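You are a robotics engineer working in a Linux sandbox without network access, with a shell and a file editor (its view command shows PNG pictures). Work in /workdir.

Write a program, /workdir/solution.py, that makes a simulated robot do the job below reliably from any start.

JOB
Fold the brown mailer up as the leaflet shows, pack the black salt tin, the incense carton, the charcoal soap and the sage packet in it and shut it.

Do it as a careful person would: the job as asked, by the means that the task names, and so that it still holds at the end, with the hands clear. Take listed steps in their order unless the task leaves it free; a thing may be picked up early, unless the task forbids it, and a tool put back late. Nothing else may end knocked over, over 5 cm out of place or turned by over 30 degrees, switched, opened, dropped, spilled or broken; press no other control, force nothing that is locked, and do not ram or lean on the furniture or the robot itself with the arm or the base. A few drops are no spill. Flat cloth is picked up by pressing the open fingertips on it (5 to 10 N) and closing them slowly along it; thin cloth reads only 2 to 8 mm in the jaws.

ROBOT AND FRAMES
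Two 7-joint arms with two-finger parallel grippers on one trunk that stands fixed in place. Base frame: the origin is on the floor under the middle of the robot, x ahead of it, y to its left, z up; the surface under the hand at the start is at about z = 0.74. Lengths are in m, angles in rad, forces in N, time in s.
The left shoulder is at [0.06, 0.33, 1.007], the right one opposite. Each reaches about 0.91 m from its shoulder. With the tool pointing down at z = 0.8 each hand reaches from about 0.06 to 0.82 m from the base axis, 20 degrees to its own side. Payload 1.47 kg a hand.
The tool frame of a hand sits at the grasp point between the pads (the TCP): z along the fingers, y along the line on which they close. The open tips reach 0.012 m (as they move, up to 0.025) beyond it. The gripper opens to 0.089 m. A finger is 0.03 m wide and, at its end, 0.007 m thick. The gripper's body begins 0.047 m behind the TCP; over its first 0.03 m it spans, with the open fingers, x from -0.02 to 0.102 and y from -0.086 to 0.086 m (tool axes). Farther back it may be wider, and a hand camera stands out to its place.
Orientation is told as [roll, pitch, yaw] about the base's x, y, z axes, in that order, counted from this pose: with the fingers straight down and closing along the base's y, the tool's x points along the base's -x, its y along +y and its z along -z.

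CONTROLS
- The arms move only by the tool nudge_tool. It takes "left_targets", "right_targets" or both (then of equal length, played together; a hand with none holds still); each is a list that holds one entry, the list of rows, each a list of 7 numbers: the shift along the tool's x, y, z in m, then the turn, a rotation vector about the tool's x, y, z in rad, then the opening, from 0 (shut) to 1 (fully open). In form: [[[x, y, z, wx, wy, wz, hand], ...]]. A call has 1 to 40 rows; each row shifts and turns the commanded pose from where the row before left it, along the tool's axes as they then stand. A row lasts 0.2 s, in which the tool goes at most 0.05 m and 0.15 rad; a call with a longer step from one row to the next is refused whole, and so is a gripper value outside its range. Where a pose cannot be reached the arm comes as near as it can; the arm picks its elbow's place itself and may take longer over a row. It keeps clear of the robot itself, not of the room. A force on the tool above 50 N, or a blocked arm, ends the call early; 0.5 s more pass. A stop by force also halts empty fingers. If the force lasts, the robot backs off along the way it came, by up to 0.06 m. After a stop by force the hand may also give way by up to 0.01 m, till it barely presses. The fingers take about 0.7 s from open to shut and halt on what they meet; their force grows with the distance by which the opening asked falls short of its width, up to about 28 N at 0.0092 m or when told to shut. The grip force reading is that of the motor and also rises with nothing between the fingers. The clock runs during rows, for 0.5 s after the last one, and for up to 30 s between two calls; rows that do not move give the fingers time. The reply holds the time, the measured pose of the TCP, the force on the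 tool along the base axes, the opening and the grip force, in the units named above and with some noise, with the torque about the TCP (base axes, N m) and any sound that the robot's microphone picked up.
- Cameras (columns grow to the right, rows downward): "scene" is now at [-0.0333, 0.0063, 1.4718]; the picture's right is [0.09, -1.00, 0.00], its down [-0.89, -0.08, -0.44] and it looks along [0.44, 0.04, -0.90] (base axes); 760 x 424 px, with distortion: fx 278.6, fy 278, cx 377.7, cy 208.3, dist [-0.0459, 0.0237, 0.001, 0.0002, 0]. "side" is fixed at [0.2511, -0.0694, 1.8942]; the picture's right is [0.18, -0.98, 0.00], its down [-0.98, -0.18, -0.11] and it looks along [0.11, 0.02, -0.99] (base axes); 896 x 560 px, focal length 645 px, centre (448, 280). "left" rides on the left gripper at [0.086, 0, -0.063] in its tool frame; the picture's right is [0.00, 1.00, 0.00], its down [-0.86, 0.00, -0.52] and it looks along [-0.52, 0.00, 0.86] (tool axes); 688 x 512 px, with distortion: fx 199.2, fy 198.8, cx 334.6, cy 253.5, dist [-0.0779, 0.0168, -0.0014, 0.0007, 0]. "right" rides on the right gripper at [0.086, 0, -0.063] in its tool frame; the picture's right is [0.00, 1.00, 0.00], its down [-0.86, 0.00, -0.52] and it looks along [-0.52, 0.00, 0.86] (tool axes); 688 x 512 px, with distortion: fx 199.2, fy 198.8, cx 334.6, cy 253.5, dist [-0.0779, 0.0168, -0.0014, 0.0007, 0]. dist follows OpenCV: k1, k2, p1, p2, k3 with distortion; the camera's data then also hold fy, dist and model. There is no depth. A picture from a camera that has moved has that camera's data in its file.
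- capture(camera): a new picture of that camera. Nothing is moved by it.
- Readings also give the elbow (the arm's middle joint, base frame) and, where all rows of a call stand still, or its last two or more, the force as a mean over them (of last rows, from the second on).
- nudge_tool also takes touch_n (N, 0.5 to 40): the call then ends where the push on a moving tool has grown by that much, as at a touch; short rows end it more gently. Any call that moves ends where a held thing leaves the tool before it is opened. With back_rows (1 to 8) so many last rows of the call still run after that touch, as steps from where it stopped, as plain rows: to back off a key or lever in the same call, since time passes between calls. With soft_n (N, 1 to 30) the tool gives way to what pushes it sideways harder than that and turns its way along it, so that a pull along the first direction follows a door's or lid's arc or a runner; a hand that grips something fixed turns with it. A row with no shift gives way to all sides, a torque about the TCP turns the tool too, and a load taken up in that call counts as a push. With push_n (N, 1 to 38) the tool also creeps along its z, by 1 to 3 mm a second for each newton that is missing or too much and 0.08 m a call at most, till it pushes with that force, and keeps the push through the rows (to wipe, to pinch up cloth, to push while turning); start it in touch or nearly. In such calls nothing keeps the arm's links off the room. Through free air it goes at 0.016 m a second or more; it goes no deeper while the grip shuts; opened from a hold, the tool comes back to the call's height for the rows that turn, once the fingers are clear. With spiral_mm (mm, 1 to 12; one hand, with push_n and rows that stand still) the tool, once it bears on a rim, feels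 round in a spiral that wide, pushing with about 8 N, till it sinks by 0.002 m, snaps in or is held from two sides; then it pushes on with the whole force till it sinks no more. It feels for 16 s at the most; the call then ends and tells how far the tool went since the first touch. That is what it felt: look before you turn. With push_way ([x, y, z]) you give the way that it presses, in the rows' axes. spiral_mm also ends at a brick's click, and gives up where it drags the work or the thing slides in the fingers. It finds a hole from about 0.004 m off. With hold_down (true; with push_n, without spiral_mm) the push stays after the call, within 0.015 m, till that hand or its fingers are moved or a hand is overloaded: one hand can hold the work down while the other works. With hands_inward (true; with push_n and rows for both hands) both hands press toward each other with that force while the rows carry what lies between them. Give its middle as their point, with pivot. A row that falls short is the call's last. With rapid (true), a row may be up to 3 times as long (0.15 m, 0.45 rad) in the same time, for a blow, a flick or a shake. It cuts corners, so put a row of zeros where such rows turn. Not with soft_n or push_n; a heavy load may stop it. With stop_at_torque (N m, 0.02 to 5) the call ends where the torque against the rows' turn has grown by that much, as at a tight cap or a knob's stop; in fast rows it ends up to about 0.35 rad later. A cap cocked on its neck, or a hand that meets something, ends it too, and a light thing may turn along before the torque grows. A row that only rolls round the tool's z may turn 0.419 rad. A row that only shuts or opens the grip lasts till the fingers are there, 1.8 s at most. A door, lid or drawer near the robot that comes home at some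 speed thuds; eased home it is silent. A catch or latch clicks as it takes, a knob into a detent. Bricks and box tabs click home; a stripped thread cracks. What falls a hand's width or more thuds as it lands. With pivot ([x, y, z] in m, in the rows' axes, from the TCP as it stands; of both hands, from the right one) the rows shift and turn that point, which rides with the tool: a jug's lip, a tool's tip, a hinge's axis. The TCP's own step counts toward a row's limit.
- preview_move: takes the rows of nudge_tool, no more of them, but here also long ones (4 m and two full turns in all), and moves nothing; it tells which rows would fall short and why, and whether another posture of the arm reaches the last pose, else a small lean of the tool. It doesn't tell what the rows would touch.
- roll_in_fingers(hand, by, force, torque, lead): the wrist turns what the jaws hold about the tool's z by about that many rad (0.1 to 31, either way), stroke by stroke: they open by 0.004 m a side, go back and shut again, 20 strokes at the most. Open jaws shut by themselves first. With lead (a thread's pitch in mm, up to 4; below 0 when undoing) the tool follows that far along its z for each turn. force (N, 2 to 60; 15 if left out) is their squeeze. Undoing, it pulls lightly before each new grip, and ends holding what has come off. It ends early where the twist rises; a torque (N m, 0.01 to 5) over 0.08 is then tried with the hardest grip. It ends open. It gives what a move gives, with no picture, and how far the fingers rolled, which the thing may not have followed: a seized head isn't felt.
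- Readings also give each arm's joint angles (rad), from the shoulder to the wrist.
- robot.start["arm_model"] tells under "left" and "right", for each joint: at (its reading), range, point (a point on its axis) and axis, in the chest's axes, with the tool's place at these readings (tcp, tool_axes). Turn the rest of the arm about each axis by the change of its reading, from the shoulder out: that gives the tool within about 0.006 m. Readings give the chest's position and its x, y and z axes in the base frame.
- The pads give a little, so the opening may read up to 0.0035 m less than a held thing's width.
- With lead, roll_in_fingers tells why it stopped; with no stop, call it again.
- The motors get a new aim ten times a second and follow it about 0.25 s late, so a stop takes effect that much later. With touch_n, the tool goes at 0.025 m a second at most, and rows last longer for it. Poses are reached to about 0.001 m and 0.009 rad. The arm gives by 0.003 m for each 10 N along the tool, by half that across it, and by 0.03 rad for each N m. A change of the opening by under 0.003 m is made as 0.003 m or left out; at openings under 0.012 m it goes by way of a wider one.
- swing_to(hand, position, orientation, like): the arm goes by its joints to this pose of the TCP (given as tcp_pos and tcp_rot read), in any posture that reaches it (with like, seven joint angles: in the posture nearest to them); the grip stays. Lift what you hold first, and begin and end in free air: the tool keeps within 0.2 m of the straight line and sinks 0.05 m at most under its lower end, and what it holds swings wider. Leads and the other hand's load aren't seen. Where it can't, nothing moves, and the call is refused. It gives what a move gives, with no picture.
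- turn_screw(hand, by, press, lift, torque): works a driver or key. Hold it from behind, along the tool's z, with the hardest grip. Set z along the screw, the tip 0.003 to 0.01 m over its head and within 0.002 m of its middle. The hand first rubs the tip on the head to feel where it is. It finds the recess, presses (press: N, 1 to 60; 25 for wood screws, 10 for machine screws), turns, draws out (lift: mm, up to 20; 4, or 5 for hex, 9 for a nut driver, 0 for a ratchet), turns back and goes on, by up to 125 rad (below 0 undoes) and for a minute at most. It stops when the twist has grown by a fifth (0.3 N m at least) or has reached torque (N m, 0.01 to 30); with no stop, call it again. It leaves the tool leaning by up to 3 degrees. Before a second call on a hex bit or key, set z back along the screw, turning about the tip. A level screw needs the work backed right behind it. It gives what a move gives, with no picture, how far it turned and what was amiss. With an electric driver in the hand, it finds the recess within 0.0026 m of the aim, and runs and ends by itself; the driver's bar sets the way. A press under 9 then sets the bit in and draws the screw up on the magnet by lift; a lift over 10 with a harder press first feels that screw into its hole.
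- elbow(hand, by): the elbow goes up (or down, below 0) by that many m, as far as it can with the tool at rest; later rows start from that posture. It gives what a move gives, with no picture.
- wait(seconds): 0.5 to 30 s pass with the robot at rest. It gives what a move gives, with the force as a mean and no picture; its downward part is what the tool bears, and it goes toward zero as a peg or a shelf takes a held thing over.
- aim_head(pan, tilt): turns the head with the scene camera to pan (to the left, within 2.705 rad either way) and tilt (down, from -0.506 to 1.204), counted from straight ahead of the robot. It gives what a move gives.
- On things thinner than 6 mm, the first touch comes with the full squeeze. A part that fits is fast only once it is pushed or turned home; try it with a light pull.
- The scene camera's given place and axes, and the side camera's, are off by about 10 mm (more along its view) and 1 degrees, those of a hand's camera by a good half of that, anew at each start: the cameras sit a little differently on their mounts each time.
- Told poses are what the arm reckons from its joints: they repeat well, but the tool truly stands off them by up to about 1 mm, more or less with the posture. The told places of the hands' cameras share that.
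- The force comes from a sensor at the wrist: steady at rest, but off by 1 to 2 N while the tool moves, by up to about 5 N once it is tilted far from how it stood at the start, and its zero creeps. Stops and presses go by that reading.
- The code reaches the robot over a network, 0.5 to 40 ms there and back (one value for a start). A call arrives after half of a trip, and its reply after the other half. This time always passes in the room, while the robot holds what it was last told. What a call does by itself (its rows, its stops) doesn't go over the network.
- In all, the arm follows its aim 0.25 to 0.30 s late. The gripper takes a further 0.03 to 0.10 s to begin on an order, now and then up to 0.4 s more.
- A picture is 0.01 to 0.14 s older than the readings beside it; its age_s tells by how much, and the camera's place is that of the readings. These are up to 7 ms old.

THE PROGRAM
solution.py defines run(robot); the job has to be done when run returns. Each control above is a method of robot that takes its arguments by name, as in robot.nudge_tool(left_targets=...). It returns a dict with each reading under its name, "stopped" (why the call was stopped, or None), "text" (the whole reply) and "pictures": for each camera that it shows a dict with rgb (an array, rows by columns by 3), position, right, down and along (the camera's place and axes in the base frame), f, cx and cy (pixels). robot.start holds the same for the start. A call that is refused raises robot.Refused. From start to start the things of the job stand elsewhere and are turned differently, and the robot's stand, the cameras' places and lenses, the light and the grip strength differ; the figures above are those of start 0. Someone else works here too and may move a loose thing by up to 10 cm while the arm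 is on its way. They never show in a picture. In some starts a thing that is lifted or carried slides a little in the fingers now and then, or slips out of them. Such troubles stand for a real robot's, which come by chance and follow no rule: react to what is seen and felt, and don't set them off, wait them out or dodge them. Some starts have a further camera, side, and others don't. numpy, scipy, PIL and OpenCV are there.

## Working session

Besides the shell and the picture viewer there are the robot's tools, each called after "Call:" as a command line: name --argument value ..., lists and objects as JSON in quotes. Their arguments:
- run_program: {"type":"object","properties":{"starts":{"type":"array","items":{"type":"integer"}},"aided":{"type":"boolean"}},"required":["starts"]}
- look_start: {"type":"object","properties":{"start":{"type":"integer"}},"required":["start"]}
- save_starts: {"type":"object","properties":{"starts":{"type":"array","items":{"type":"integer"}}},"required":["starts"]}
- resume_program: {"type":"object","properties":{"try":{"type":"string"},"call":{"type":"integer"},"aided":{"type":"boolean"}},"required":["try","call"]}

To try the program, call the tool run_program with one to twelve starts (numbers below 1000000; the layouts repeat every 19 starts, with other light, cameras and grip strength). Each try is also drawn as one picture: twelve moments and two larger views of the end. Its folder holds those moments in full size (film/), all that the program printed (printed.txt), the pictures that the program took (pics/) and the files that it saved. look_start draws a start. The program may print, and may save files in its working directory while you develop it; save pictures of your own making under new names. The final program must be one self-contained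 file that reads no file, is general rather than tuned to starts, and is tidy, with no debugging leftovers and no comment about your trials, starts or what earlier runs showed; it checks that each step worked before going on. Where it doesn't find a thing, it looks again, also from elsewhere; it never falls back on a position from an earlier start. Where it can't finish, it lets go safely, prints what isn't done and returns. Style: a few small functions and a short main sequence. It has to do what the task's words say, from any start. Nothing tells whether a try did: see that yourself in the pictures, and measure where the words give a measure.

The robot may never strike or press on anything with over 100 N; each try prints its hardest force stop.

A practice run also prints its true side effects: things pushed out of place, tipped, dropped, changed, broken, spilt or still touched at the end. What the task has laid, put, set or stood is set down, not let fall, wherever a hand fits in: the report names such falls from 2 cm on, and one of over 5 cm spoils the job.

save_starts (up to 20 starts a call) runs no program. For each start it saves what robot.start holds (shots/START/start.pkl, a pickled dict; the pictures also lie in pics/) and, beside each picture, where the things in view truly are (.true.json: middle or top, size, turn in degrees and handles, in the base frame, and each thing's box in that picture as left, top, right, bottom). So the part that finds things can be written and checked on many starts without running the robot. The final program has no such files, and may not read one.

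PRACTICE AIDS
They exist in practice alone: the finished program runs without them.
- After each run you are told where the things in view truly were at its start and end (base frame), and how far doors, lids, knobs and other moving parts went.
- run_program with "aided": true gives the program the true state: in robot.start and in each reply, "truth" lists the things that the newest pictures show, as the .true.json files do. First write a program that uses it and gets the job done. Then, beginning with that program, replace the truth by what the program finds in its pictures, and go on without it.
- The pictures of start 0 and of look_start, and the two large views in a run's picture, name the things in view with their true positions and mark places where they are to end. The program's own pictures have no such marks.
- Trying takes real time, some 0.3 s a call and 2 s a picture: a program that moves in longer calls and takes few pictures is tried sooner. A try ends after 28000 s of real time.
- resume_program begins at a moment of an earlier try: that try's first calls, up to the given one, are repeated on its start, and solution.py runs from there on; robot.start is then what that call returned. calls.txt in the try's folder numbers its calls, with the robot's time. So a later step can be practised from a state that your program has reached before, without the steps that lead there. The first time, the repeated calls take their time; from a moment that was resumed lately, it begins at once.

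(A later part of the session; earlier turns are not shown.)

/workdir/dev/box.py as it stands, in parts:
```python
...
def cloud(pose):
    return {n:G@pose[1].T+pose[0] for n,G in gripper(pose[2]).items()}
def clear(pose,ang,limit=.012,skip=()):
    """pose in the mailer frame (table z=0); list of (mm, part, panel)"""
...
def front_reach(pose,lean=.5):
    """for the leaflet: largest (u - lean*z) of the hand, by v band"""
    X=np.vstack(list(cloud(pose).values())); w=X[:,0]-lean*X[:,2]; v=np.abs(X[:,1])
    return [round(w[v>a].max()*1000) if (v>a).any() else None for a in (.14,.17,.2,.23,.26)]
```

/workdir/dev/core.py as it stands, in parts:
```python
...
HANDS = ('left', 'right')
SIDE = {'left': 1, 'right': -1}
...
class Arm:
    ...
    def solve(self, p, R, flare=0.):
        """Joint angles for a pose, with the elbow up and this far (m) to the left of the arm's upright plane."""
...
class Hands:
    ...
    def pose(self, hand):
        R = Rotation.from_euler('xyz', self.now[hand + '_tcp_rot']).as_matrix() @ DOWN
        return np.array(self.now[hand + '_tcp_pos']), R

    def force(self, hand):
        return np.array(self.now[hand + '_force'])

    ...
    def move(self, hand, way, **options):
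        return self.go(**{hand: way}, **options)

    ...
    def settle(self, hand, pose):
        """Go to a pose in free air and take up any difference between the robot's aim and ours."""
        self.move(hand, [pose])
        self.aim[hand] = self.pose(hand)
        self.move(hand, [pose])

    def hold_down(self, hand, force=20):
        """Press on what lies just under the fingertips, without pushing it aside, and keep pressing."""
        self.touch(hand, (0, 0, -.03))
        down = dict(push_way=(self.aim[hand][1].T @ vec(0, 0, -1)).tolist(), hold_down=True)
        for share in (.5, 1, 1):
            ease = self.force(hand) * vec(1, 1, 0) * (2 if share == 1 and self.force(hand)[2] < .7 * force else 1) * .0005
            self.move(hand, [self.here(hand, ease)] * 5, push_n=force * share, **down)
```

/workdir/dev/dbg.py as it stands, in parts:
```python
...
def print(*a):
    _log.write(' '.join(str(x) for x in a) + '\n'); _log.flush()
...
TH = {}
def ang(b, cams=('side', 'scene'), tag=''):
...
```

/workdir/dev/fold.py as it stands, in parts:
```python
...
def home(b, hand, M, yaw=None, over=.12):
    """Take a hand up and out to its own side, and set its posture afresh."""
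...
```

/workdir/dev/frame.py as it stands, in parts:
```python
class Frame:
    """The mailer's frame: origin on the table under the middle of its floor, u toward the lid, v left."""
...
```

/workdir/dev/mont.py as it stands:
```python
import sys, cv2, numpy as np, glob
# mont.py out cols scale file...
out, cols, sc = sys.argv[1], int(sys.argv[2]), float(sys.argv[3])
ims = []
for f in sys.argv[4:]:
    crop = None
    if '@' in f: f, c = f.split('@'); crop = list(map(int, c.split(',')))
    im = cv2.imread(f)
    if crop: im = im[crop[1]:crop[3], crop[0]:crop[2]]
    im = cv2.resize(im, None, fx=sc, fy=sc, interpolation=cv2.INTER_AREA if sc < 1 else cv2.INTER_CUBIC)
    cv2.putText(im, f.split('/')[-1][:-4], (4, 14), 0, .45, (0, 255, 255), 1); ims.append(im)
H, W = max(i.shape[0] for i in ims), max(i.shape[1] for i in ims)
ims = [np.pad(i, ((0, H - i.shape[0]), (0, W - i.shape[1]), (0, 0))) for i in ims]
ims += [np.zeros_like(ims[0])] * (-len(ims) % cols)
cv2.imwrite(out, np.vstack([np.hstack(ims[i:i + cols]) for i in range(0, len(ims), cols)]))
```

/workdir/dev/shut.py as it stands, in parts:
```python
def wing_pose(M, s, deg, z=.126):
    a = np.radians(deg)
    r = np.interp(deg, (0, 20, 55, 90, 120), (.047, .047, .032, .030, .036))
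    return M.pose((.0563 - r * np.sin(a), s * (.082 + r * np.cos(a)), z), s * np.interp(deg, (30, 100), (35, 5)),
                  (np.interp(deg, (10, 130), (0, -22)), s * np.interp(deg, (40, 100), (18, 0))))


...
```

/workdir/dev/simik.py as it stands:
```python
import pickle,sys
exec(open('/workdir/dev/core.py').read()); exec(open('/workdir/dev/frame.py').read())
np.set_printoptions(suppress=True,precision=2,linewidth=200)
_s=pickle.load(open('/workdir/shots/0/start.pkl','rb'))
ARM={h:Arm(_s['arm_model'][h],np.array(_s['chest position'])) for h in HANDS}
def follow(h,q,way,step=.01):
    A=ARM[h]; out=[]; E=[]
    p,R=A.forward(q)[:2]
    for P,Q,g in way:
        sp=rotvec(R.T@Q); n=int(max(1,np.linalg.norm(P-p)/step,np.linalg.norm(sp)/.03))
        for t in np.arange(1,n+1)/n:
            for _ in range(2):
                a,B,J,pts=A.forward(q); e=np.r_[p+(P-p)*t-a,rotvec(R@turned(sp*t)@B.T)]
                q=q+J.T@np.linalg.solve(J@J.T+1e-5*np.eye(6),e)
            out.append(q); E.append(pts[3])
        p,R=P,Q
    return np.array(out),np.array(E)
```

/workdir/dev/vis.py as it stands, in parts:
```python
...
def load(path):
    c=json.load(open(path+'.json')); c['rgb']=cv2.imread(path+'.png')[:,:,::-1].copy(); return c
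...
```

```bash
cd /workdir; cat dev/log.sh dev/mk.sh dev/box.py; cat runs/043_start9/log.txt | cut -c1-260; ls runs/043_start9 runs/043_start9/pics | head -40; cat dev/e13.py dev/e18.py dev/e19.py
```

```text
#!/bin/bash
/workdir/dev/last.sh $1 | grep -v -E '^(load|t )' | sed -E 's/M \[(.*), 0.74[12]\] (-[0-9]+).0 0/(\1 \2)/; s/ (rwt|row|riw|lwt|low|liw|llw|rlw)=-?[01](\.[0-9])?\b//g' | sed -E "s#  ?([lr][bf]e|[lr](ow|wt|iw)|bw|fw)=(8[6-9]|9[0-3])(\.[0-9])?##g" | cut -c1-200
#!/bin/bash
cd /workdir/dev; cat "$@" > /workdir/solution.py; python3 -m py_compile /workdir/solution.py && echo ok
import numpy as np
# flat outlines (u, v), left half; name: (parent, hinge point, axis, polygon)
def mir(P): return [(u,-v) for u,v in P[::-1]]
def sym(P): return P+mir(P)
PANELS={
 'base':(None,None,None,sym([(-.0563,.0932),(.0563,.0932)])),
 'fw':('base',(-.0563,0),(0,1),sym([(-.1195,.009),(-.1195,.0898),(-.0563,.0898)])+[]),
 'bw':('base',(.0563,0),(0,-1),sym([(.0563,.0898),(.1195,.0898)])),
 'l':('bw',(.1195,0),(0,-1),sym([(.1195,.082),(.229,.082)])),
 'tf':('l',(.229,0),(0,-1),sym([(.229,.077),(.272,.077),(.281,.073),(.285,.064)])),
}
for n,s in (('l',1),('r',-1)):
    f=(lambda P:P) if s>0 else mir
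    PANELS[n+'ow']=('base',(0,s*.0932),(s,0),f([(-.058,.0932),(-.058,.1564),(.058,.1564),(.058,.0932)]))
    PANELS[n+'wt']=(n+'ow',(0,s*.1564),(s,0),f([(-.054,.1564),(-.054,.1631),(.054,.1631),(.054,.1564)]))
    PANELS[n+'iw']=(n+'wt',(0,s*.1631),(s,0),f([(-.054,.1631),(-.0505,.225),(.0505,.225),(.054,.1631)]))
    PANELS[n+'fe']=('fw',(0,s*.0898),(s,0),f([(-.116,.0898),(-.116,.122),(-.101,.1423),(-.06,.1423),(-.06,.0898)]))
    PANELS[n+'be']=('bw',(0,s*.0898),(s,0),f([(.06,.0898),(.06,.1423),(.101,.1423),(.116,.122),(.116,.0898)]))
    PANELS[n+'lw']=('l',(0,s*.082),(s,0),f([(.124,.082),(.126,.098),(.137,.116),(.155,.13),(.178,.137),(.205,.137),(.224,.092),(.224,.082)]))
from scipy.spatial.transform import Rotation as _R
def placed(ang):
    """name -> (R, t) mapping flat coords (u,v,z about the mid plane) to the mailer frame"""
    T={}
    for n,(p,h,a,P) in PANELS.items():
        if p is None: T[n]=(np.eye(3),np.array([0,0,.0015])); continue
        Q=_R.from_rotvec(np.radians(ang.get(n,0))*np.array([*a,0.])).as_matrix(); h=np.array([*h,0.])
        R,t=T[p]; T[n]=(R@Q,t+R@(h-Q@h))
    return T
def _grid(x,y,z,step=.004):
    ax=[np.linspace(a,b,max(2,int(abs(b-a)/step)+1)) for a,b in (x,y,z)]
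    G=np.stack(np.meshgrid(*ax,indexing='ij'),-1); m=np.zeros(G.shape[:3],bool); m[[0,-1]]=1; m[:,[0,-1]]=1; m[:,:,[0,-1]]=1
    return G[m]
def gripper(gap):
    e=np.sqrt(.055**2-(gap/2-.0089)**2)-.0299; g=gap/2; out={}
    for s,n in ((1,'+'),(-1,'-')):
        f=[_grid((-.009,.009),(g,g+.007),(e-.008,e),.002),_grid((-.015,.015),(g,g+.0125),(e-.038,e-.008),.003)]
        out['fing'+n]=np.vstack(f)*[1,s,1]
        k=[_grid((-.015,.015),(g,g+.022),(e-.05,e-.038)),_grid((-.015,.015),(g,g+.036),(e-.058,e-.05)),_grid((-.018,.018),(0.01,.05+gap*.42),(-.06,e-.058))]
        out['knuck'+n]=np.vstack(k)*[1,s,1]
    out['body']=np.vstack([_grid((-.02,.02),(-.05,.05),(-.077,-.047)),_grid((-.037,.037),(-.035,.035),(-.13,-.077)),_grid((-.025,.025),(-.05,.05),(-.13,-.077))])
    out['bbox']=_grid((-.058,-.037),(-.018,.018),(-.125,-.077))
    out['cam']=np.vstack([_grid((.068,.105),(-.022,.022),(-.092,-.056)),_grid((.037,.08),(-.012,.012),(-.1,-.08))])
    a=np.linspace(0,6.28,50); out['wrist']=np.vstack([np.stack([.046*np.cos(a),.046*np.sin(a),np.full(50,z)],1) for z in np.arange(-.27,-.13,.006)])
    return out
def poly_dist(P,X):
    P=np.array(P); A=P; B=np.roll(P,-1,0); d=B-A
    t=np.clip(((X[:,None]-A)*d).sum(-1)/(d*d).sum(-1),0,1); D=np.linalg.norm(X[:,None]-A-t[...,None]*d,axis=-1).min(1)
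    cr=((A[:,1]>X[:,None,1])!=(B[:,1]>X[:,None,1]))&(X[:,None,0]<A[:,0]+(X[:,None,1]-A[:,1])*d[:,0]/(d[:,1]+1e-12))
    return np.where(cr.sum(1)%2==1,0,D)
def cloud(pose):
    return {n:G@pose[1].T+pose[0] for n,G in gripper(pose[2]).items()}
def clear(pose,ang,limit=.012,skip=()):
    """pose in the mailer frame (table z=0); list of (mm, part, panel)"""
    T=placed(ang); res=[]
    for part,X in cloud(pose).items():
        if X[:,2].min()<limit: res.append((round(X[:,2].min()*1000),part,'table'))
        for n,(R,t) in T.items():
            if n in skip: continue
            L=(X-t)@R; m=np.abs(L[:,2])<limit+.002
            if not m.any(): continue
            d=np.hypot(poly_dist(PANELS[n][3],L[m,:2]),np.maximum(np.abs(L[m,2])-.0015,0)).min()
            if d<limit: res.append((round(d*1000),part,n))
    return ' '.join('%s/%s=%d'%(p,n,d) for d,p,n in sorted(res))
def front_reach(pose,lean=.5):
    """for the leaflet: largest (u - lean*z) of the hand, by v band"""
    X=np.vstack(list(cloud(pose).values())); w=X[:,0]-lean*X[:,2]; v=np.abs(X[:,1])
    return [round(w[v>a].max()*1000) if (v>a).any() else None for a in (.14,.17,.2,.23,.26)]
frame M [0.397, 0.007, 0.741] -91.0 0 bw=90 lbe=89.5 liw=86.3 llw=-0.8 low=89.6 lwt=93 rbe=89.5 riw=90.6 rlw=-1.1 row=89.6 rwt=88.8
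frame M [0.397, 0.007, 0.741] -91.0 0 bw=89.8 fw=90.6 lwt=93 l=1 rbe=90 riw=86.4 rlw=-1.1 row=90.4 rwt=94 tf=10.2
0 [ 1.3  1.5 -0.6] M [0.397, 0.007, 0.741] -91.0 0 bw=90.6 fw=90.6 llw=8.4 lwt=93 l=7.5 rbe=90 rfe=90 riw=86.4 rlw=-1.1 row=90.4 rwt=94
20 [ 2.   3.1 -1.4] M [0.397, 0.008, 0.742] -91.0 0 bw=91.1 fw=90.6 llw=21.9 lwt=93 l=10.9 rbe=90 rfe=90 riw=86.4 rlw=-1.1 row=90.4 rwt=94
40 [ 1.6  4.7 -0.5] M [0.397, 0.007, 0.742] -91.0 0 fw=90.6 llw=48.2 low=89.6 lwt=93 l=9.5 rfe=90 riw=86.3 rlw=-1.1 row=90.4 rwt=94
55 [0.3 7.4 2.9] M [0.397, 0.007, 0.742] -91.0 1 fw=90.6 llw=70.5 lwt=93 l=8.6 rfe=90 riw=86.3 rlw=-1.1 row=90.4 rwt=94.1 tf=11.4
runs/043_start9:
calls.txt
film
film.png
joints.txt
log.txt
pics
printed.txt
solution.py

runs/043_start9/pics:
553_scene.json
553_scene.png
554_side.json
554_side.png
555_scene.json
555_scene.png
563_side.json
563_side.png
564_scene.json
564_scene.png
569_left.json
569_left.png
570_right.json
570_right.png
571_side.json
571_side.png
573_left.json
573_left.png
574_right.json
574_right.png
575_side.json
575_side.png
577_left.json
577_left.png
578_right.json
578_right.png
579_side.json
579_side.png
581_left.json
def run(robot):
    b = Hands(Loud(robot)); M = Frame((.398, .009, .74), 0)
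    for h in HANDS: b.swing(h, M.pose((-.03, SIDE[h] * .26, .2), OUT[h], (0, 0), FULL))
    M = true_frame(b)
    front_wall(b, M)
    back_wall(b, true_frame(b))
    print('calls', b.robot.n)
    M = true_frame(b)
    back_ear(b, 'left', M); front_ear(b, 'left', M)
    home(b, 'right', M)
    M = true_frame(b)
    hold(b, 'left', M, 0, .19, (0, 8), .05, over=.04); M = true_frame(b)
    back_ear(b, 'right', M); front_ear(b, 'right', M)
    home(b, 'left', M)
    print('calls', b.robot.n)
    M = true_frame(b)
    hold(b, 'right', M, -.003, -.06, over=.1); M = true_frame(b)
    print('calls', b.robot.n)
    side_up(b, 'left', M)
    print('calls', b.robot.n)
    roll_in(b, 'left', true_frame(b))
    print('calls', b.robot.n)
def run(robot):
    b = Hands(Loud(robot)); M = true_frame(b)
    back_ear(b, 'left', M); front_ear(b, 'left', M)
    home(b, 'right', M)
    M = true_frame(b)
    hold(b, 'left', M, 0, .19, (0, 8), .05, over=.04); M = true_frame(b)
    back_ear(b, 'right', M); front_ear(b, 'right', M)
    home(b, 'left', M)
    print('calls', b.robot.n)
    hold_floor(b, 'right', true_frame(b)); M = true_frame(b)
    side_up(b, 'left', M)
    home(b, 'right', M, over=.17)
    hold_floor(b, 'left', true_frame(b)); M = true_frame(b)
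    side_up(b, 'right', M)
    home(b, 'right', M); home(b, 'left', M, 40, over=.17)
    print('calls', b.robot.n)
    hold_ears(b, 'right', true_frame(b))
    print('calls', b.robot.n)
    roll_in(b, 'left', true_frame(b))
    assert b.clicks
    home(b, 'right', M, -40, over=.17); M = true_frame(b)
    print('calls', b.robot.n)
    roll_in(b, 'right', M)
    print('calls', b.robot.n)
def run(robot):
    b = Hands(Loud(robot)); M = true_frame(b)
    lock(b, 'left', M)
    assert b.clicks
    home(b, 'right', M, -40, over=.17); M = true_frame(b)
    print('calls', b.robot.n)
    roll_in(b, 'right', M)
    for h in HANDS: home(b, h, M, SIDE[h] * 40, over=.17)
    M = true_frame(b)
    print('calls', b.robot.n)
```

View /workdir/start0/pics/000_scene.png

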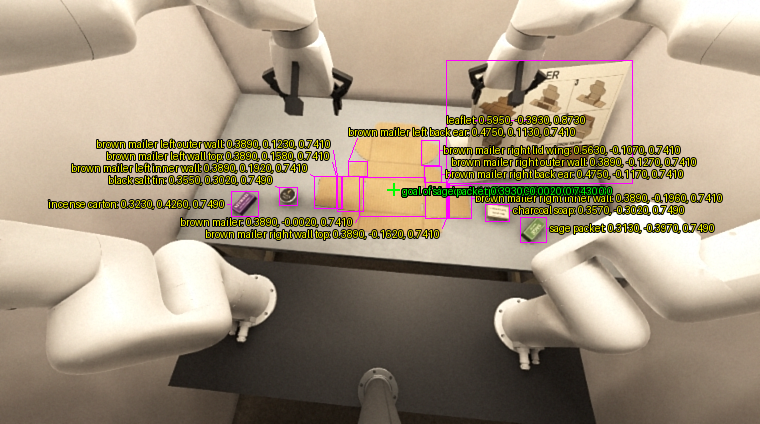

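```bash
cd /workdir; ls runs/043_start9/pics | grep png; ls runs/043_start9/film; dev/py dev/mont.py tmp/m.png 2 1 runs/043_start9/pics/581_left.png runs/043_start9/pics/582_right.png runs/043_start9/pics/583_side.png@250,50,650,350 runs/043_start9/pics/564_scene.png@200,50,560,300
```

```text
553_scene.png
554_side.png
555_scene.png
563_side.png
564_scene.png
569_left.png
570_right.png
571_side.png
573_left.png
574_right.png
575_side.png
577_left.png
578_right.png
579_side.png
581_left.png
582_right.png
583_side.png
00_609s.png
01_609s.png
02_609s.png
03_609s.png
04_609s.png
05_609s.png
06_609s.png
07_618s.png
08_618s.png
09_618s.png
10_632s.png
11_632s.png
```

View /workdir/tmp/m.png

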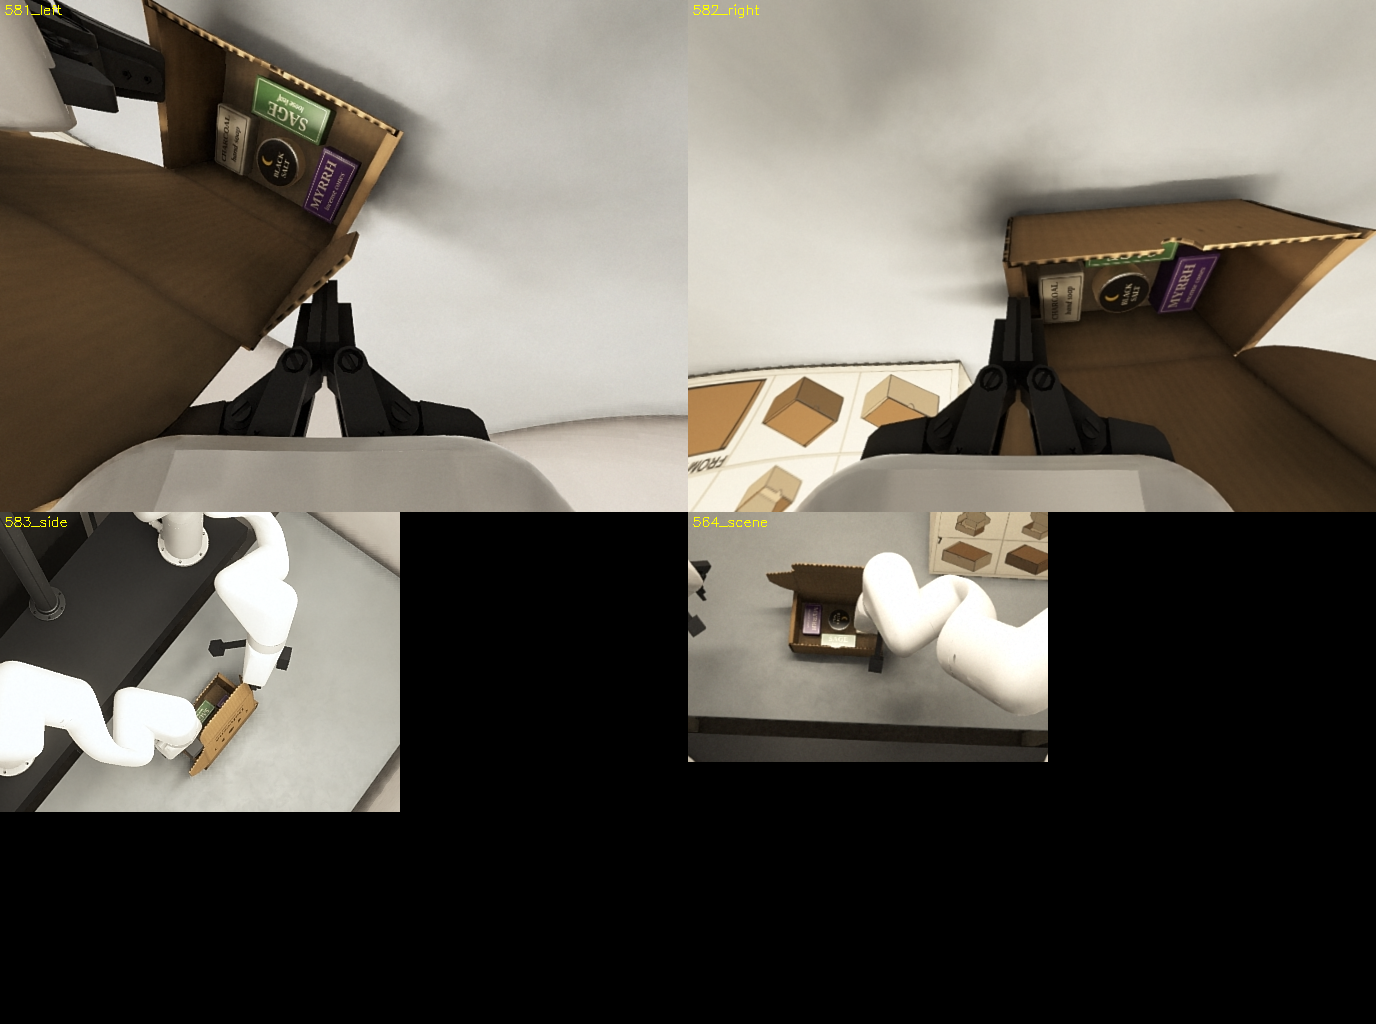

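```bash
cd /workdir; cat dev/vis.py; ls shots/9 shots/9/pics; python3 -c "
import json
d=json.load(open('shots/9/pics/000_scene.true.json'))
for t in (d if isinstance(d,list) else d.get('things',d)): print(t)
" | cut -c1-420
```

```text
import numpy as np, cv2, json
def load(path):
    c=json.load(open(path+'.json')); c['rgb']=cv2.imread(path+'.png')[:,:,::-1].copy(); return c
def project(c,P):
    P=np.asarray(P,float)-np.array(c['position'])
    x,y,z=P@np.array(c['right']),P@np.array(c['down']),P@np.array(c['along'])
    x,y=x/z,y/z
    k1,k2,p1,p2,k3=c.get('dist',[0]*5)
    r2=x*x+y*y; k=1+k1*r2+k2*r2**2+k3*r2**3
    xd=x*k+2*p1*x*y+p2*(r2+2*x*x); yd=y*k+p1*(r2+2*y*y)+2*p2*x*y
    return np.stack([c['f']*xd+c['cx'],c.get('fy',c['f'])*yd+c['cy']],-1)
def ortho(c,ctr,yaw,xr,yr,res,z=0.743):
    xs=np.arange(xr[1],xr[0],-res); ys=np.arange(yr[1],yr[0],-res)
    X,Y=np.meshgrid(xs,ys,indexing='ij'); a=np.radians(yaw)
    P=np.stack([ctr[0]+X*np.cos(a)-Y*np.sin(a),ctr[1]+X*np.sin(a)+Y*np.cos(a),np.full_like(X,z)],-1)
    uv=project(c,P).astype(np.float32)
    return cv2.remap(c['rgb'],uv[...,0],uv[...,1],cv2.INTER_CUBIC)
shots/9:
pics
start.pkl

shots/9/pics:
000_left.json
000_left.png
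000_left.true.json
000_right.json
000_right.png
000_right.true.json
000_scene.json
000_scene.png
000_scene.true.json
000_side.json
000_side.png
000_side.true.json
{'name': 'brown mailer', 'centre': [0.398, 0.009, 0.741], 'size': [0.186, 0.113, 0.003], 'yaw': -92.0, 'tilt': 0, 'foot_top_z': [0.74, 0.743], 'box': [305, 139, 396, 197]}
{'name': 'black salt tin', 'centre': [0.326, 0.359, 0.749], 'size': [0.049, 0.049, 0.019], 'yaw': -58.0, 'tilt': 0, 'foot_top_z': [0.74, 0.759], 'box': [171, 180, 196, 204]}
{'name': 'brown mailer inside', 'top': [0.402, 0.009, 0.743], 'size': [0.142, 0.086], 'yaw': -92.0}
{'name': 'incense carton', 'centre': [0.258, 0.19, 0.749], 'size': [0.066, 0.036, 0.019], 'yaw': 6.0, 'tilt': 0, 'foot_top_z': [0.74, 0.759], 'box': [249, 210, 269, 243]}
{'name': 'charcoal soap', 'centre': [0.264, -0.26, 0.749], 'size': [0.06, 0.038, 0.019], 'yaw': 136.0, 'tilt': 0, 'foot_top_z': [0.74, 0.759], 'box': [461, 217, 494, 249]}
{'name': 'sage packet', 'centre': [0.381, -0.389, 0.749], 'size': [0.072, 0.03, 0.019], 'yaw': 146.0, 'tilt': 0, 'foot_top_z': [0.74, 0.759], 'box': [523, 162, 555, 199]}
{'name': 'leaflet', 'centre': [0.625, -0.392, 0.873], 'size': [0.42, 0.193, 0.265], 'yaw': -91.0, 'tilt': 0, 'foot_top_z': [0.74, 1.005], 'box': [440, -11, 693, 122]}
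{'name': 'brown mailer left outer wall', 'centre': [0.402, 0.134, 0.741], 'moves': 'turns', 'axis': [1.0, -0.04, 0.0], 'pivot': [0.401, 0.102, 0.741], 'now': -0.0, 'shut_open': [90.0, 0.0], 'box': [275, 136, 310, 190]}
{'name': 'brown mailer left back ear', 'centre': [0.489, 0.121, 0.741], 'handles': [[0.485, 0.14, 0.741]], 'moves': 'turns', 'axis': [1.0, -0.04, 0.0], 'pivot': [0.49, 0.095, 0.741], 'now': 0.0, 'shut_open': [90.0, 0.0], 'box': [288, 113, 315, 138]}
{'name': 'brown mailer left wall top', 'centre': [0.404, 0.169, 0.741], 'moves': 'turns', 'axis': [1.0, -0.04, 0.0], 'pivot': [0.403, 0.165, 0.741], 'now': 0.0, 'shut_open': [90.0, 0.0], 'box': [272, 138, 281, 186]}
{'name': 'brown mailer left inner wall', 'centre': [0.405, 0.203, 0.741], 'handles': [[0.406, 0.226, 0.741]], 'moves': 'turns', 'axis': [1.0, -0.04, 0.0], 'pivot': [0.404, 0.172, 0.741], 'now': 0.0, 'shut_open': [90.0, 0.0], 'box': [243, 137, 278, 186]}
{'name': 'brown mailer right lid wing', 'centre': [0.569, -0.103, 0.741], 'handles': [[0.579, -0.126, 0.741]], 'moves': 'turns', 'axis': [-1.0, 0.04, 0.0], 'pivot': [0.567, -0.079, 0.741], 'now': 0.0, 'shut_open': [90.0, 0.0], 'box': [393, 75, 420, 117]}
{'name': 'brown mailer right back ear', 'centre': [0.48, -0.109, 0.741], 'handles': [[0.476, -0.128, 0.741]], 'moves': 'turns', 'axis': [-1.0, 0.04, 0.0], 'pivot': [0.483, -0.084, 0.741], 'now': 0.0, 'shut_open': [90.0, 0.0], 'box': [394, 119, 421, 145]}
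{'name': 'brown mailer left front ear', 'centre': [0.315, 0.127, 0.741], 'handles': [[0.32, 0.146, 0.741]], 'moves': 'turns', 'axis': [1.0, -0.04, 0.0], 'pivot': [0.312, 0.102, 0.741], 'now': -0.0, 'shut_open': [90.0, 0.0], 'box': [279, 189, 306, 218]}
{'name': 'brown mailer back wall', 'centre': [0.486, 0.006, 0.741], 'moves': 'turns', 'axis': [-0.04, -1.0, 0.0], 'pivot': [0.454, 0.007, 0.741], 'now': -0.0, 'shut_open': [90.0, 0.0], 'box': [311, 112, 397, 145]}
{'name': 'brown mailer left lid wing', 'centre': [0.576, 0.108, 0.741], 'handles': [[0.588, 0.13, 0.741]], 'moves': 'turns', 'axis': [1.0, -0.04, 0.0], 'pivot': [0.573, 0.084, 0.741], 'now': 0.0, 'shut_open': [90.0, 0.0], 'box': [301, 70, 323, 111]}
```

```bash
cd /workdir; dev/py dev/mont.py tmp/m.png 2 3 runs/043_start9/pics/553_scene.png@280,70,480,220 runs/043_start9/pics/554_side.png@400,170,600,320 runs/043_start9/pics/577_left.png@150,180,400,380 runs/043_start9/pics/581_left.png@150,180,400,380
```

```text
(no output)
```

View /workdir/tmp/m.png

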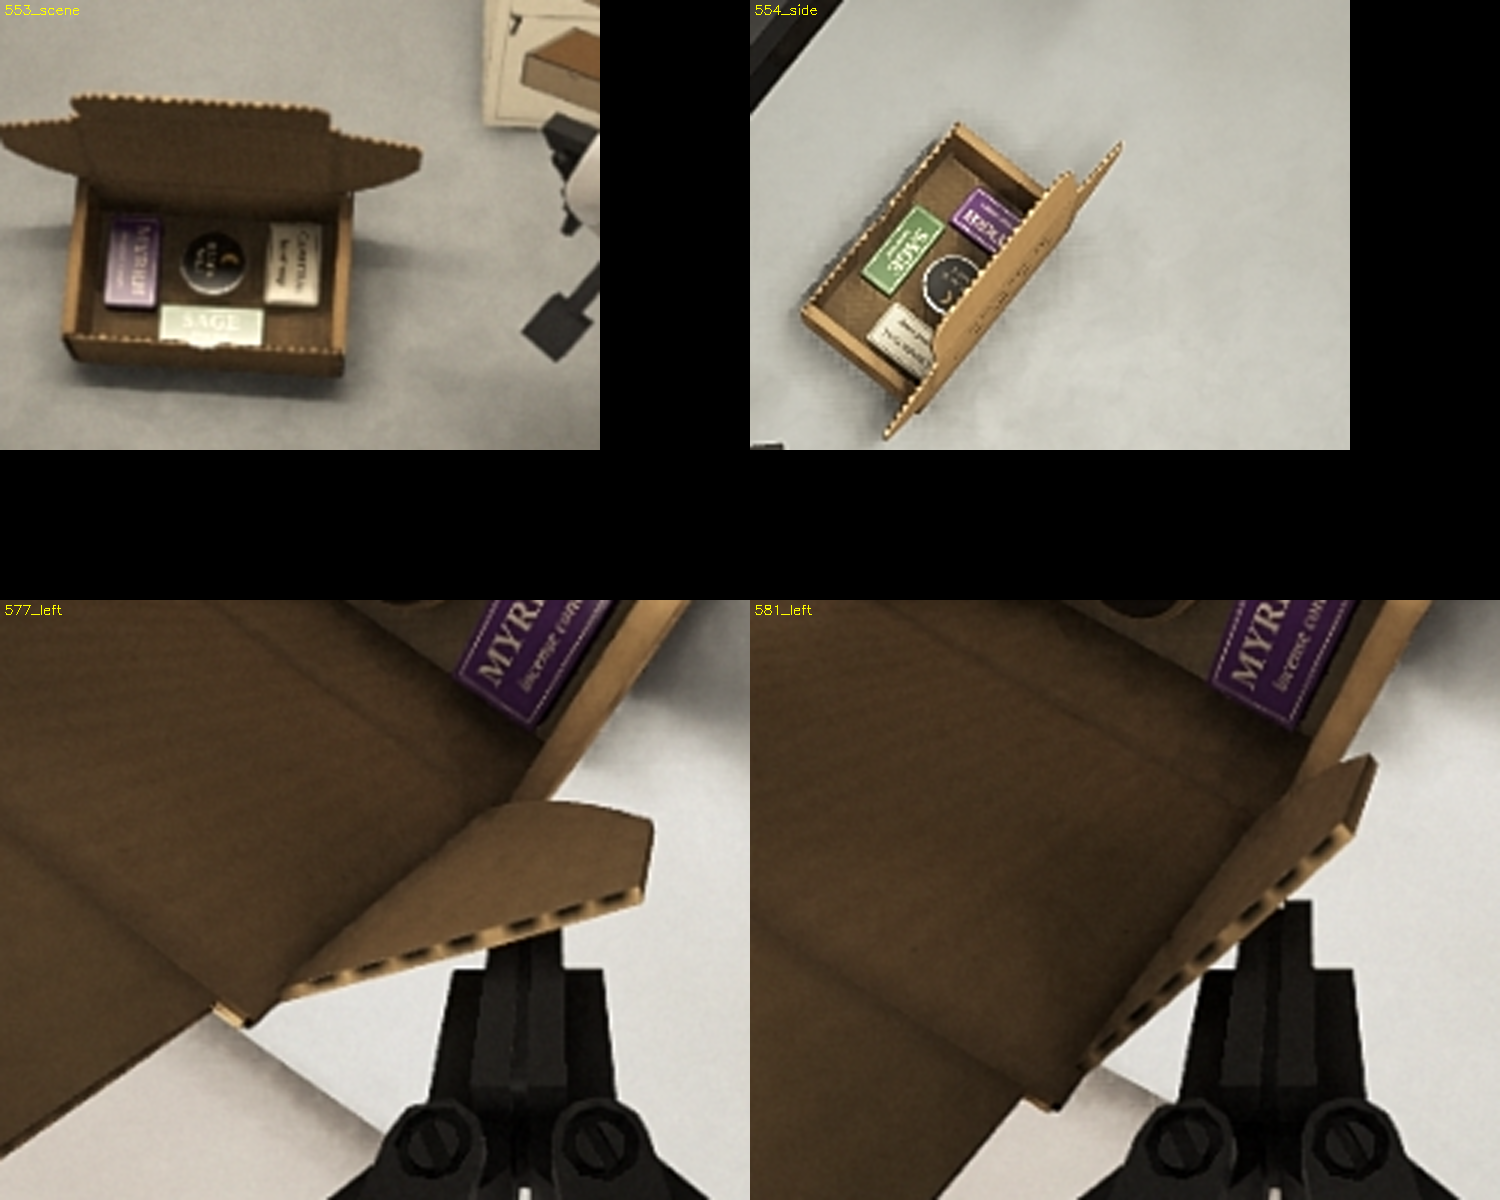

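```bash
cd /workdir; cat tmp/c1.py; tail -5 runs/043_start9/joints.txt | cut -c1-600; tail -12 runs/043_start9/calls.txt | cut -c1-300; cat runs/042_start9/log.txt | cut -c1-250; cat runs/043_start9/printed.txt | tail
```

```text
exec(open('/workdir/dev/simik.py').read()); from box import *
exec(open('/workdir/dev/shut.py').read())
M=Frame((0,0,0),0)
A=dict(fw=90,bw=90,l=1,tf=11,lfe=90,lbe=90,rfe=90,rbe=90,low=90,lwt=90,liw=90,row=90,rwt=90,riw=90)
from scipy.spatial import cKDTree as T
H=np.vstack(list(cloud(M.pose((-.02,-.09,.066),-5)).values()))
for d in (-40,-10,20,50,80,110,130,140):
    P=wing_pose(M,1,d); X=np.vstack(list(cloud(P).values()))
    print(d,clear(P,dict(A,llw=max(0,d+15)),.012,skip=('base','lfe','lbe','rfe','rbe')),'hand',round(T(H).query(X)[0].min(),3),front_reach(P))
W=Frame((.397,.007,.74),0)
for h in HANDS:
    s=SIDE[h]; p,R,_=W.pose((-.03,s*.26,.2),s*40); q=ARM[h].solve(p,R)
    Q,E=follow(h,q,[wing_pose(W,s,-40,.2)]+[wing_pose(W,s,d) for d in range(-40,151,10)])
    print(h,Q.min(0),Q.max(0))
{"n": 15, "call": "nudge_tool", "time": 624.5, "left_tcp_pos": [0.4562, 0.1426, 0.893], "left_tcp_rot": [-0.262, 0.176, 0.569], "left_force": [1.3, 1.5, -0.6], "left_ft_torque": [-0.23, 0.03, 0.0], "left_opening": 0.0, "left_gripper_force": 19.2, "left_joint angles": [0.368, -0.059, -0.04, 2.374, 0.429, 0.773, -2.524], "left_elbow": [0.0941, 0.319, 1.303], "right_tcp_pos": [0.3756, -0.0822, 0.8296], "right_tcp_rot": [0.021, -0.016, -0.107], "right_force": [0.7, -1.8, 35.7], "right_still pressing with": 35, "right_ft_torque": [0.03, 0.28, 0.04], "right_opening": 0.0, "right_gripper_force": 17.6
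{"n": 19, "call": "nudge_tool", "time": 626.3, "left_tcp_pos": [0.439, 0.1402, 0.8926], "left_tcp_rot": [-0.275, 0.148, 0.578], "left_force": [2.0, 3.1, -1.4], "left_ft_torque": [-0.2, -0.02, -0.01], "left_opening": 0.0, "left_gripper_force": 18.9, "left_joint angles": [0.38, -0.126, -0.021, 2.459, 0.431, 0.716, -2.498], "left_elbow": [0.0739, 0.3251, 1.3039], "right_tcp_pos": [0.3756, -0.0821, 0.8296], "right_tcp_rot": [0.021, -0.016, -0.103], "right_force": [0.5, -1.9, 36.5], "right_still pressing with": 35, "right_ft_torque": [0.04, 0.26, 0.14], "right_opening": 0.0, "right_gripper_force": 
{"n": 23, "call": "nudge_tool", "time": 628.1, "left_tcp_pos": [0.4292, 0.1264, 0.893], "left_tcp_rot": [-0.314, 0.079, 0.511], "left_force": [1.6, 4.7, -0.5], "left_ft_torque": [-0.2, 0.01, -0.02], "left_opening": 0.0, "left_gripper_force": 19.4, "left_joint angles": [0.412, -0.173, 0.01, 2.525, 0.435, 0.621, -2.531], "left_elbow": [0.0608, 0.3289, 1.3051], "right_tcp_pos": [0.3755, -0.0822, 0.8296], "right_tcp_rot": [0.019, -0.016, -0.105], "right_force": [0.5, -2.0, 35.3], "right_still pressing with": 35, "right_ft_torque": [0.02, 0.28, 0.12], "right_opening": 0.0, "right_gripper_force": 18
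{"n": 27, "call": "nudge_tool", "time": 630.0, "left_tcp_pos": [0.4257, 0.1144, 0.8954], "left_tcp_rot": [-0.283, -0.024, 0.417], "left_force": [0.3, 7.4, 2.9], "left_ft_torque": [-0.44, 0.05, -0.09], "left_opening": 0.0, "left_gripper_force": 18.8, "left_joint angles": [0.421, -0.187, 0.066, 2.541, 0.314, 0.569, -2.487], "left_elbow": [0.056, 0.328, 1.305], "right_tcp_pos": [0.3758, -0.0826, 0.8296], "right_tcp_rot": [0.019, -0.014, -0.106], "right_force": [0.6, -2.9, 35.8], "right_still pressing with": 35, "right_ft_torque": [0.01, 0.28, 0.06], "right_opening": 0.0, "right_gripper_force": 17
{"n": 31, "call": "nudge_tool", "time": 632.1, "left_tcp_pos": [0.4261, 0.1109, 0.9007], "left_tcp_rot": [-0.26, -0.108, 0.335], "left_force": [1.7, 5.7, -1.0], "left_ft_torque": [-0.28, 0.04, -0.02], "left_opening": 0.0, "left_gripper_force": 19.1, "left_joint angles": [0.421, -0.206, 0.094, 2.553, 0.218, 0.538, -2.478], "left_elbow": [0.0502, 0.329, 1.3041], "right_tcp_pos": [0.3753, -0.0841, 0.8298], "right_tcp_rot": [0.024, -0.014, -0.112], "right_force": [-1.4, -4.8, 35.5], "right_still pressing with": 35, "right_ft_torque": [0.17, 0.22, -0.03], "right_opening": 0.0, "right_gripper_force"
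521 626.4 s capture
522 626.4 s capture
523 626.4 s capture
524 628.1 s nudge_tool
525 628.2 s capture
526 628.2 s capture
527 628.2 s capture
528 630.0 s nudge_tool
529 630.0 s capture
530 630.0 s capture
531 630.0 s capture
532 632.1 s nudge_tool
frame M [0.397, 0.007, 0.741] -91.0 0 bw=90 lbe=89.5 liw=86.3 llw=-0.8 low=89.6 lwt=93 rbe=89.5 riw=90.6 rlw=-1.1 row=89.6 rwt=88.8
frame M [0.398, 0.007, 0.741] -91.0 0 bw=89.8 fw=90.6 lwt=93 l=1 rbe=90 riw=86.4 rlw=-1.1 row=90.4 rwt=94 tf=10.2
0 [ 1.2  2.  -0.3] M [0.398, 0.007, 0.741] -91.0 0 bw=91.1 fw=90.6 llw=8 lwt=93 l=7.4 rbe=90 rfe=90 riw=86.4 rlw=-1.1 row=90.4 rwt=94
40 [ 2.7  3.2 -1.6] M [0.397, 0.008, 0.742] -91.0 0 bw=91.1 fw=90.6 llw=42 lwt=93 l=11.8 rbe=90 rfe=90 riw=86.4 rlw=-1.1 row=90.4 rwt=94
80 [ 9.1 28.1 18.4] M [0.396, 0.007, 0.748] -90.0 4 fw=90.6 llw=64 low=89.6 lwt=93 l=12.4 riw=86 rlw=-1.1 row=90.4 rwt=94.3 tf=12.7
  #27 nudge: stopped in row 5 (left hand): the force on the tool passed its limit at 56 N (the readings are from after the stop); the commanded pose is now the measured one
  File "<frozen runpy>", line 88, in _run_code
  File "solution.py", line 463, in run
    fold_wing(b, h, true_frame(b), 148)
    ~~~~~~~~~^^^^^^^^^^^^^^^^^^^^^^^^^^
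  File "solution.py", line 446, in fold_wing
    b.move(hand, [at(t) for t in np.linspace(a, e, 6)] + [at(e)] * (12 if e >= 130 else 0), step=.012, touch_n=14) and 1 / 0; ang(b, ('left', 'right', 'side'), '%s %s' % (e, b.force(hand)))
                                                                                                                       ~~^~~
ZeroDivisionError: division by zero
```

```bash
cd /workdir; cat > tmp/c2.py <<'E'
exec(open('/workdir/dev/simik.py').read()); from box import *
exec(open('/workdir/dev/shut.py').read())
M=Frame((0,0,0),0)
A=dict(fw=90,bw=91,l=8.6,tf=11,lfe=90,lbe=90,rfe=90,rbe=90,low=90,lwt=90,liw=90,row=90,rwt=90,riw=90)
for d,w in ((20,22),(40,48),(55,70.5),(62,75)):
    P=wing_pose(M,1,d,.13)
    print(d,clear(P,dict(A,llw=w),.012,skip=('base','lfe','lbe','rfe','rbe')))
E
dev/py tmp/c2.py; grep '"n": 27' runs/042_start9/joints.txt | cut -c1-330
```

```text
20 fing+/llw=0 fing-/llw=0
40 fing+/llw=0 fing-/llw=0 knuck-/tf=8 body/tf=11 knuck-/llw=11
55 body/tf=0 fing-/llw=0 knuck-/tf=0 fing+/llw=3 knuck-/llw=6 knuck-/l=8 fing-/l=11
62 body/tf=0 fing-/llw=0 knuck-/tf=0 fing+/llw=1 knuck-/l=5 knuck-/llw=5 fing-/l=8
{"n": 27, "call": "nudge_tool", "time": 631.4, "left_tcp_pos": [0.4234, 0.0988, 0.9122], "left_tcp_rot": [-0.199, -0.232, 0.187], "left_force": [-0.5, 0.4, -1.9], "left_ft_torque": [-0.13, -0.1, -0.01], "left_opening": 0.0, "left_gripper_force": 19.2, "left_joint angles": [0.408, -0.239, 0.162, 2.566, 0.056, 0.508, -2.449], "lef
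```

```bash
cd /workdir
cat dev/simik.py; cat > dev/shut.py <<'E'


def wing_pose(M, s, deg, z=.125):
    a = np.radians(deg)
    r = np.interp(deg, (0, 60, 120), (.047, .044, .04))
    give = np.interp(deg, (-30, 0, 30, 90, 150), (0, .008, .008, 0, -.007))
    return M.pose((.0563 - give - r * np.sin(a), s * (.082 + r * np.cos(a)), z), s * np.interp(deg, (-40, 20), (15, 0)),
                  (np.interp(deg, (-40, 0, 50, 130), (0, -8, -14, -18)), 0))


def fold_wing(b, hand, M, last=150):
    s = SIDE[hand]
    at = lambda deg, z=.125: wing_pose(M, s, deg, z)
    b.move(hand, [at(-40, .2)])
    b.settle(hand, at(-40))
    for a, e in ((-40, 20), (20, 55), (55, 90), (90, 110), (110, 120), (120, 130), (130, last)):
        b.move(hand, [at(t) for t in np.linspace(a, e, 6)] + [at(e)] * (12 if e >= 120 else 0), step=.012, touch_n=14) and 1 / 0; ang(b, ('left', 'right', 'side'), '%s %s' % (e, b.force(hand)))
        if e >= 120:
            b.move(hand, [at(t) for t in np.linspace(e, 45, 10)], step=.012); ang(b, ('left', 'right', 'side'), 'free')
            if TH['brown mailer %s lid wing' % hand]['now'] > 85: break
            if e < last: b.move(hand, [at(t) for t in np.linspace(45, e, 10)], step=.012)
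    b.move(hand, [at(45, .2)])
    home(b, hand, M, s * 40)


def hold_wall(b, hand, M, force=35):
    at = lambda z: M.pose((-.02, SIDE[hand] * .09, z), SIDE[hand] * 5)
    b.move(hand, [at(.12)])
    b.settle(hand, at(.08))
    b.hold_down(hand, force)
E
cat > tmp/c2.py <<'E'
exec(open('/workdir/dev/simik.py').read()); from box import *
exec(open('/workdir/dev/shut.py').read())
M=Frame((0,0,0),0)
A=dict(fw=90,bw=91,l=8.6,tf=11,lfe=90,lbe=90,rfe=90,rbe=90,low=90,lwt=90,liw=90,row=90,rwt=90,riw=90)
from scipy.spatial import cKDTree as T
H=np.vstack(list(cloud(M.pose((-.02,-.09,.066),-5)).values()))
for d in (-40,-20,0,20,40,55,70,90,110,130,140):
    P=wing_pose(M,1,d); X=np.vstack(list(cloud(P).values()))
    l=np.interp(d,(-30,0,40,90,140),(1,11,12,4,-4))
    w=max(d,0)
    while w<175 and ('llw=0' in clear(P,dict(A,l=l,llw=w),.001,skip=set(PANELS)-{'llw'})): w+=2
    print(d,w,clear(P,dict(A,l=l,llw=w),.015,skip=('base','lfe','lbe','rfe','rbe')),'hand',round(T(H).query(X)[0].min(),3),front_reach(P))
for o in ((.397,.007),(.37,.1),(.44,.1),(.37,0)):
  W=Frame((*o,.74),0)
  for h in HANDS:
    s=SIDE[h]; p,R,_=W.pose((-.03,s*.26,.2),s*40); q=ARM[h].solve(p,R)
    Q,E=follow(h,q,[wing_pose(W,s,-40,.2)]+[wing_pose(W,s,d) for d in range(-40,141,10)])
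    print(o,h,Q.min(0).round(2),Q.max(0).round(2))
E
dev/py tmp/c2.py
```

```text
import pickle,sys
exec(open('/workdir/dev/core.py').read()); exec(open('/workdir/dev/frame.py').read())
np.set_printoptions(suppress=True,precision=2,linewidth=200)
_s=pickle.load(open('/workdir/shots/0/start.pkl','rb'))
ARM={h:Arm(_s['arm_model'][h],np.array(_s['chest position'])) for h in HANDS}
def follow(h,q,way,step=.01):
    A=ARM[h]; out=[]; E=[]
    p,R=A.forward(q)[:2]
    for P,Q,g in way:
        sp=rotvec(R.T@Q); n=int(max(1,np.linalg.norm(P-p)/step,np.linalg.norm(sp)/.03))
        for t in np.arange(1,n+1)/n:
            for _ in range(2):
                a,B,J,pts=A.forward(q); e=np.r_[p+(P-p)*t-a,rotvec(R@turned(sp*t)@B.T)]
                q=q+J.T@np.linalg.solve(J@J.T+1e-5*np.eye(6),e)
            out.append(q); E.append(pts[3])
        p,R=P,Q
    return np.array(out),np.array(E)
-40 0 cam/tf=13 fing+/llw=14 hand 0.11 [27, -1, None, None, None]
-20 0 fing+/llw=2 fing-/llw=4 knuck+/llw=7 knuck-/llw=7 body/tf=11 knuck-/tf=11 knuck-/l=12 hand 0.121 [15, -16, None, None, None]
0 18 body/tf=0 knuck-/tf=1 fing-/llw=2 knuck-/llw=2 fing+/llw=4 knuck-/l=9 knuck+/llw=11 hand 0.119 [-7, -38, None, None, None]
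20 42 body/tf=0 knuck-/tf=0 fing-/llw=1 knuck-/llw=4 knuck-/l=8 fing+/llw=10 hand 0.115 [-42, -53, None, None, None]
40 62 body/tf=0 knuck-/tf=0 fing-/llw=1 knuck-/llw=4 knuck-/l=8 fing+/llw=13 hand 0.105 [-64, None, None, None, None]
55 77 fing-/llw=1 body/tf=2 knuck-/llw=3 knuck-/tf=6 fing+/llw=13 knuck-/l=14 hand 0.096 [-71, None, None, None, None]
70 90 fing-/llw=1 body/tf=6 knuck-/llw=6 bbox/tf=12 fing+/llw=13 knuck+/llw=14 hand 0.085 [-78, None, None, None, None]
90 124 fing-/llw=1 bbox/tf=7 knuck-/llw=8 body/tf=9 fing+/llw=11 knuck+/llw=15 hand 0.07 [None, None, None, None, None]
110 146 fing-/llw=1 bbox/tf=8 fing+/llw=8 knuck-/llw=11 body/tf=13 knuck+/llw=15 hand 0.056 [None, None, None, None, None]
130 162 fing-/llw=1 fing+/llw=5 bbox/tf=8 body/tf=13 fing+/l=13 fing-/l=13 knuck-/llw=14 knuck+/llw=15 hand 0.045 [None, None, None, None, None]
140 170 fing-/llw=2 fing+/llw=4 bbox/tf=7 fing+/l=9 fing-/l=9 body/tf=12 hand 0.041 [None, None, None, None, None]
(0.397, 0.007) left [ 0.21 -0.51  0.01  2.04 -0.34  0.54 -2.53] [ 0.4   0.1   0.31  2.58  0.02  1.13 -2.17]
(0.397, 0.007) right [ 0.26 -0.5   0.01  2.02 -0.37  0.56 -2.49] [ 0.44  0.12  0.29  2.55  0.01  1.12 -2.13]
(0.37, 0.1) left [-0.09 -0.65  0.01  2.25 -0.04  0.49 -2.83] [ 0.19 -0.09  0.42  2.82  0.05  1.17 -2.55]
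(0.37, 0.1) right [ 0.55 -0.45  0.    1.91 -0.44  0.66 -2.23] [ 0.76  0.2   0.16  2.48  0.    1.12 -1.9 ]
(0.44, 0.1) left [-0.07 -0.38  0.01  2.   -0.2   0.46 -2.85] [ 0.12  0.13  0.35  2.62  0.02  1.1  -2.52]
(0.44, 0.1) right [ 0.46 -0.23  0.    1.65 -0.41  0.66 -2.33] [ 0.7   0.38  0.12  2.29  0.    1.18 -2.01]
(0.37, 0) left [ 0.26 -0.61  0.01  2.12 -0.33  0.55 -2.48] [ 0.45  0.03  0.34  2.64  0.02  1.16 -2.13]
(0.37, 0) right [ 0.26 -0.61  0.01  2.12 -0.33  0.55 -2.48] [ 0.45  0.03  0.34  2.64  0.02  1.16 -2.13]
```

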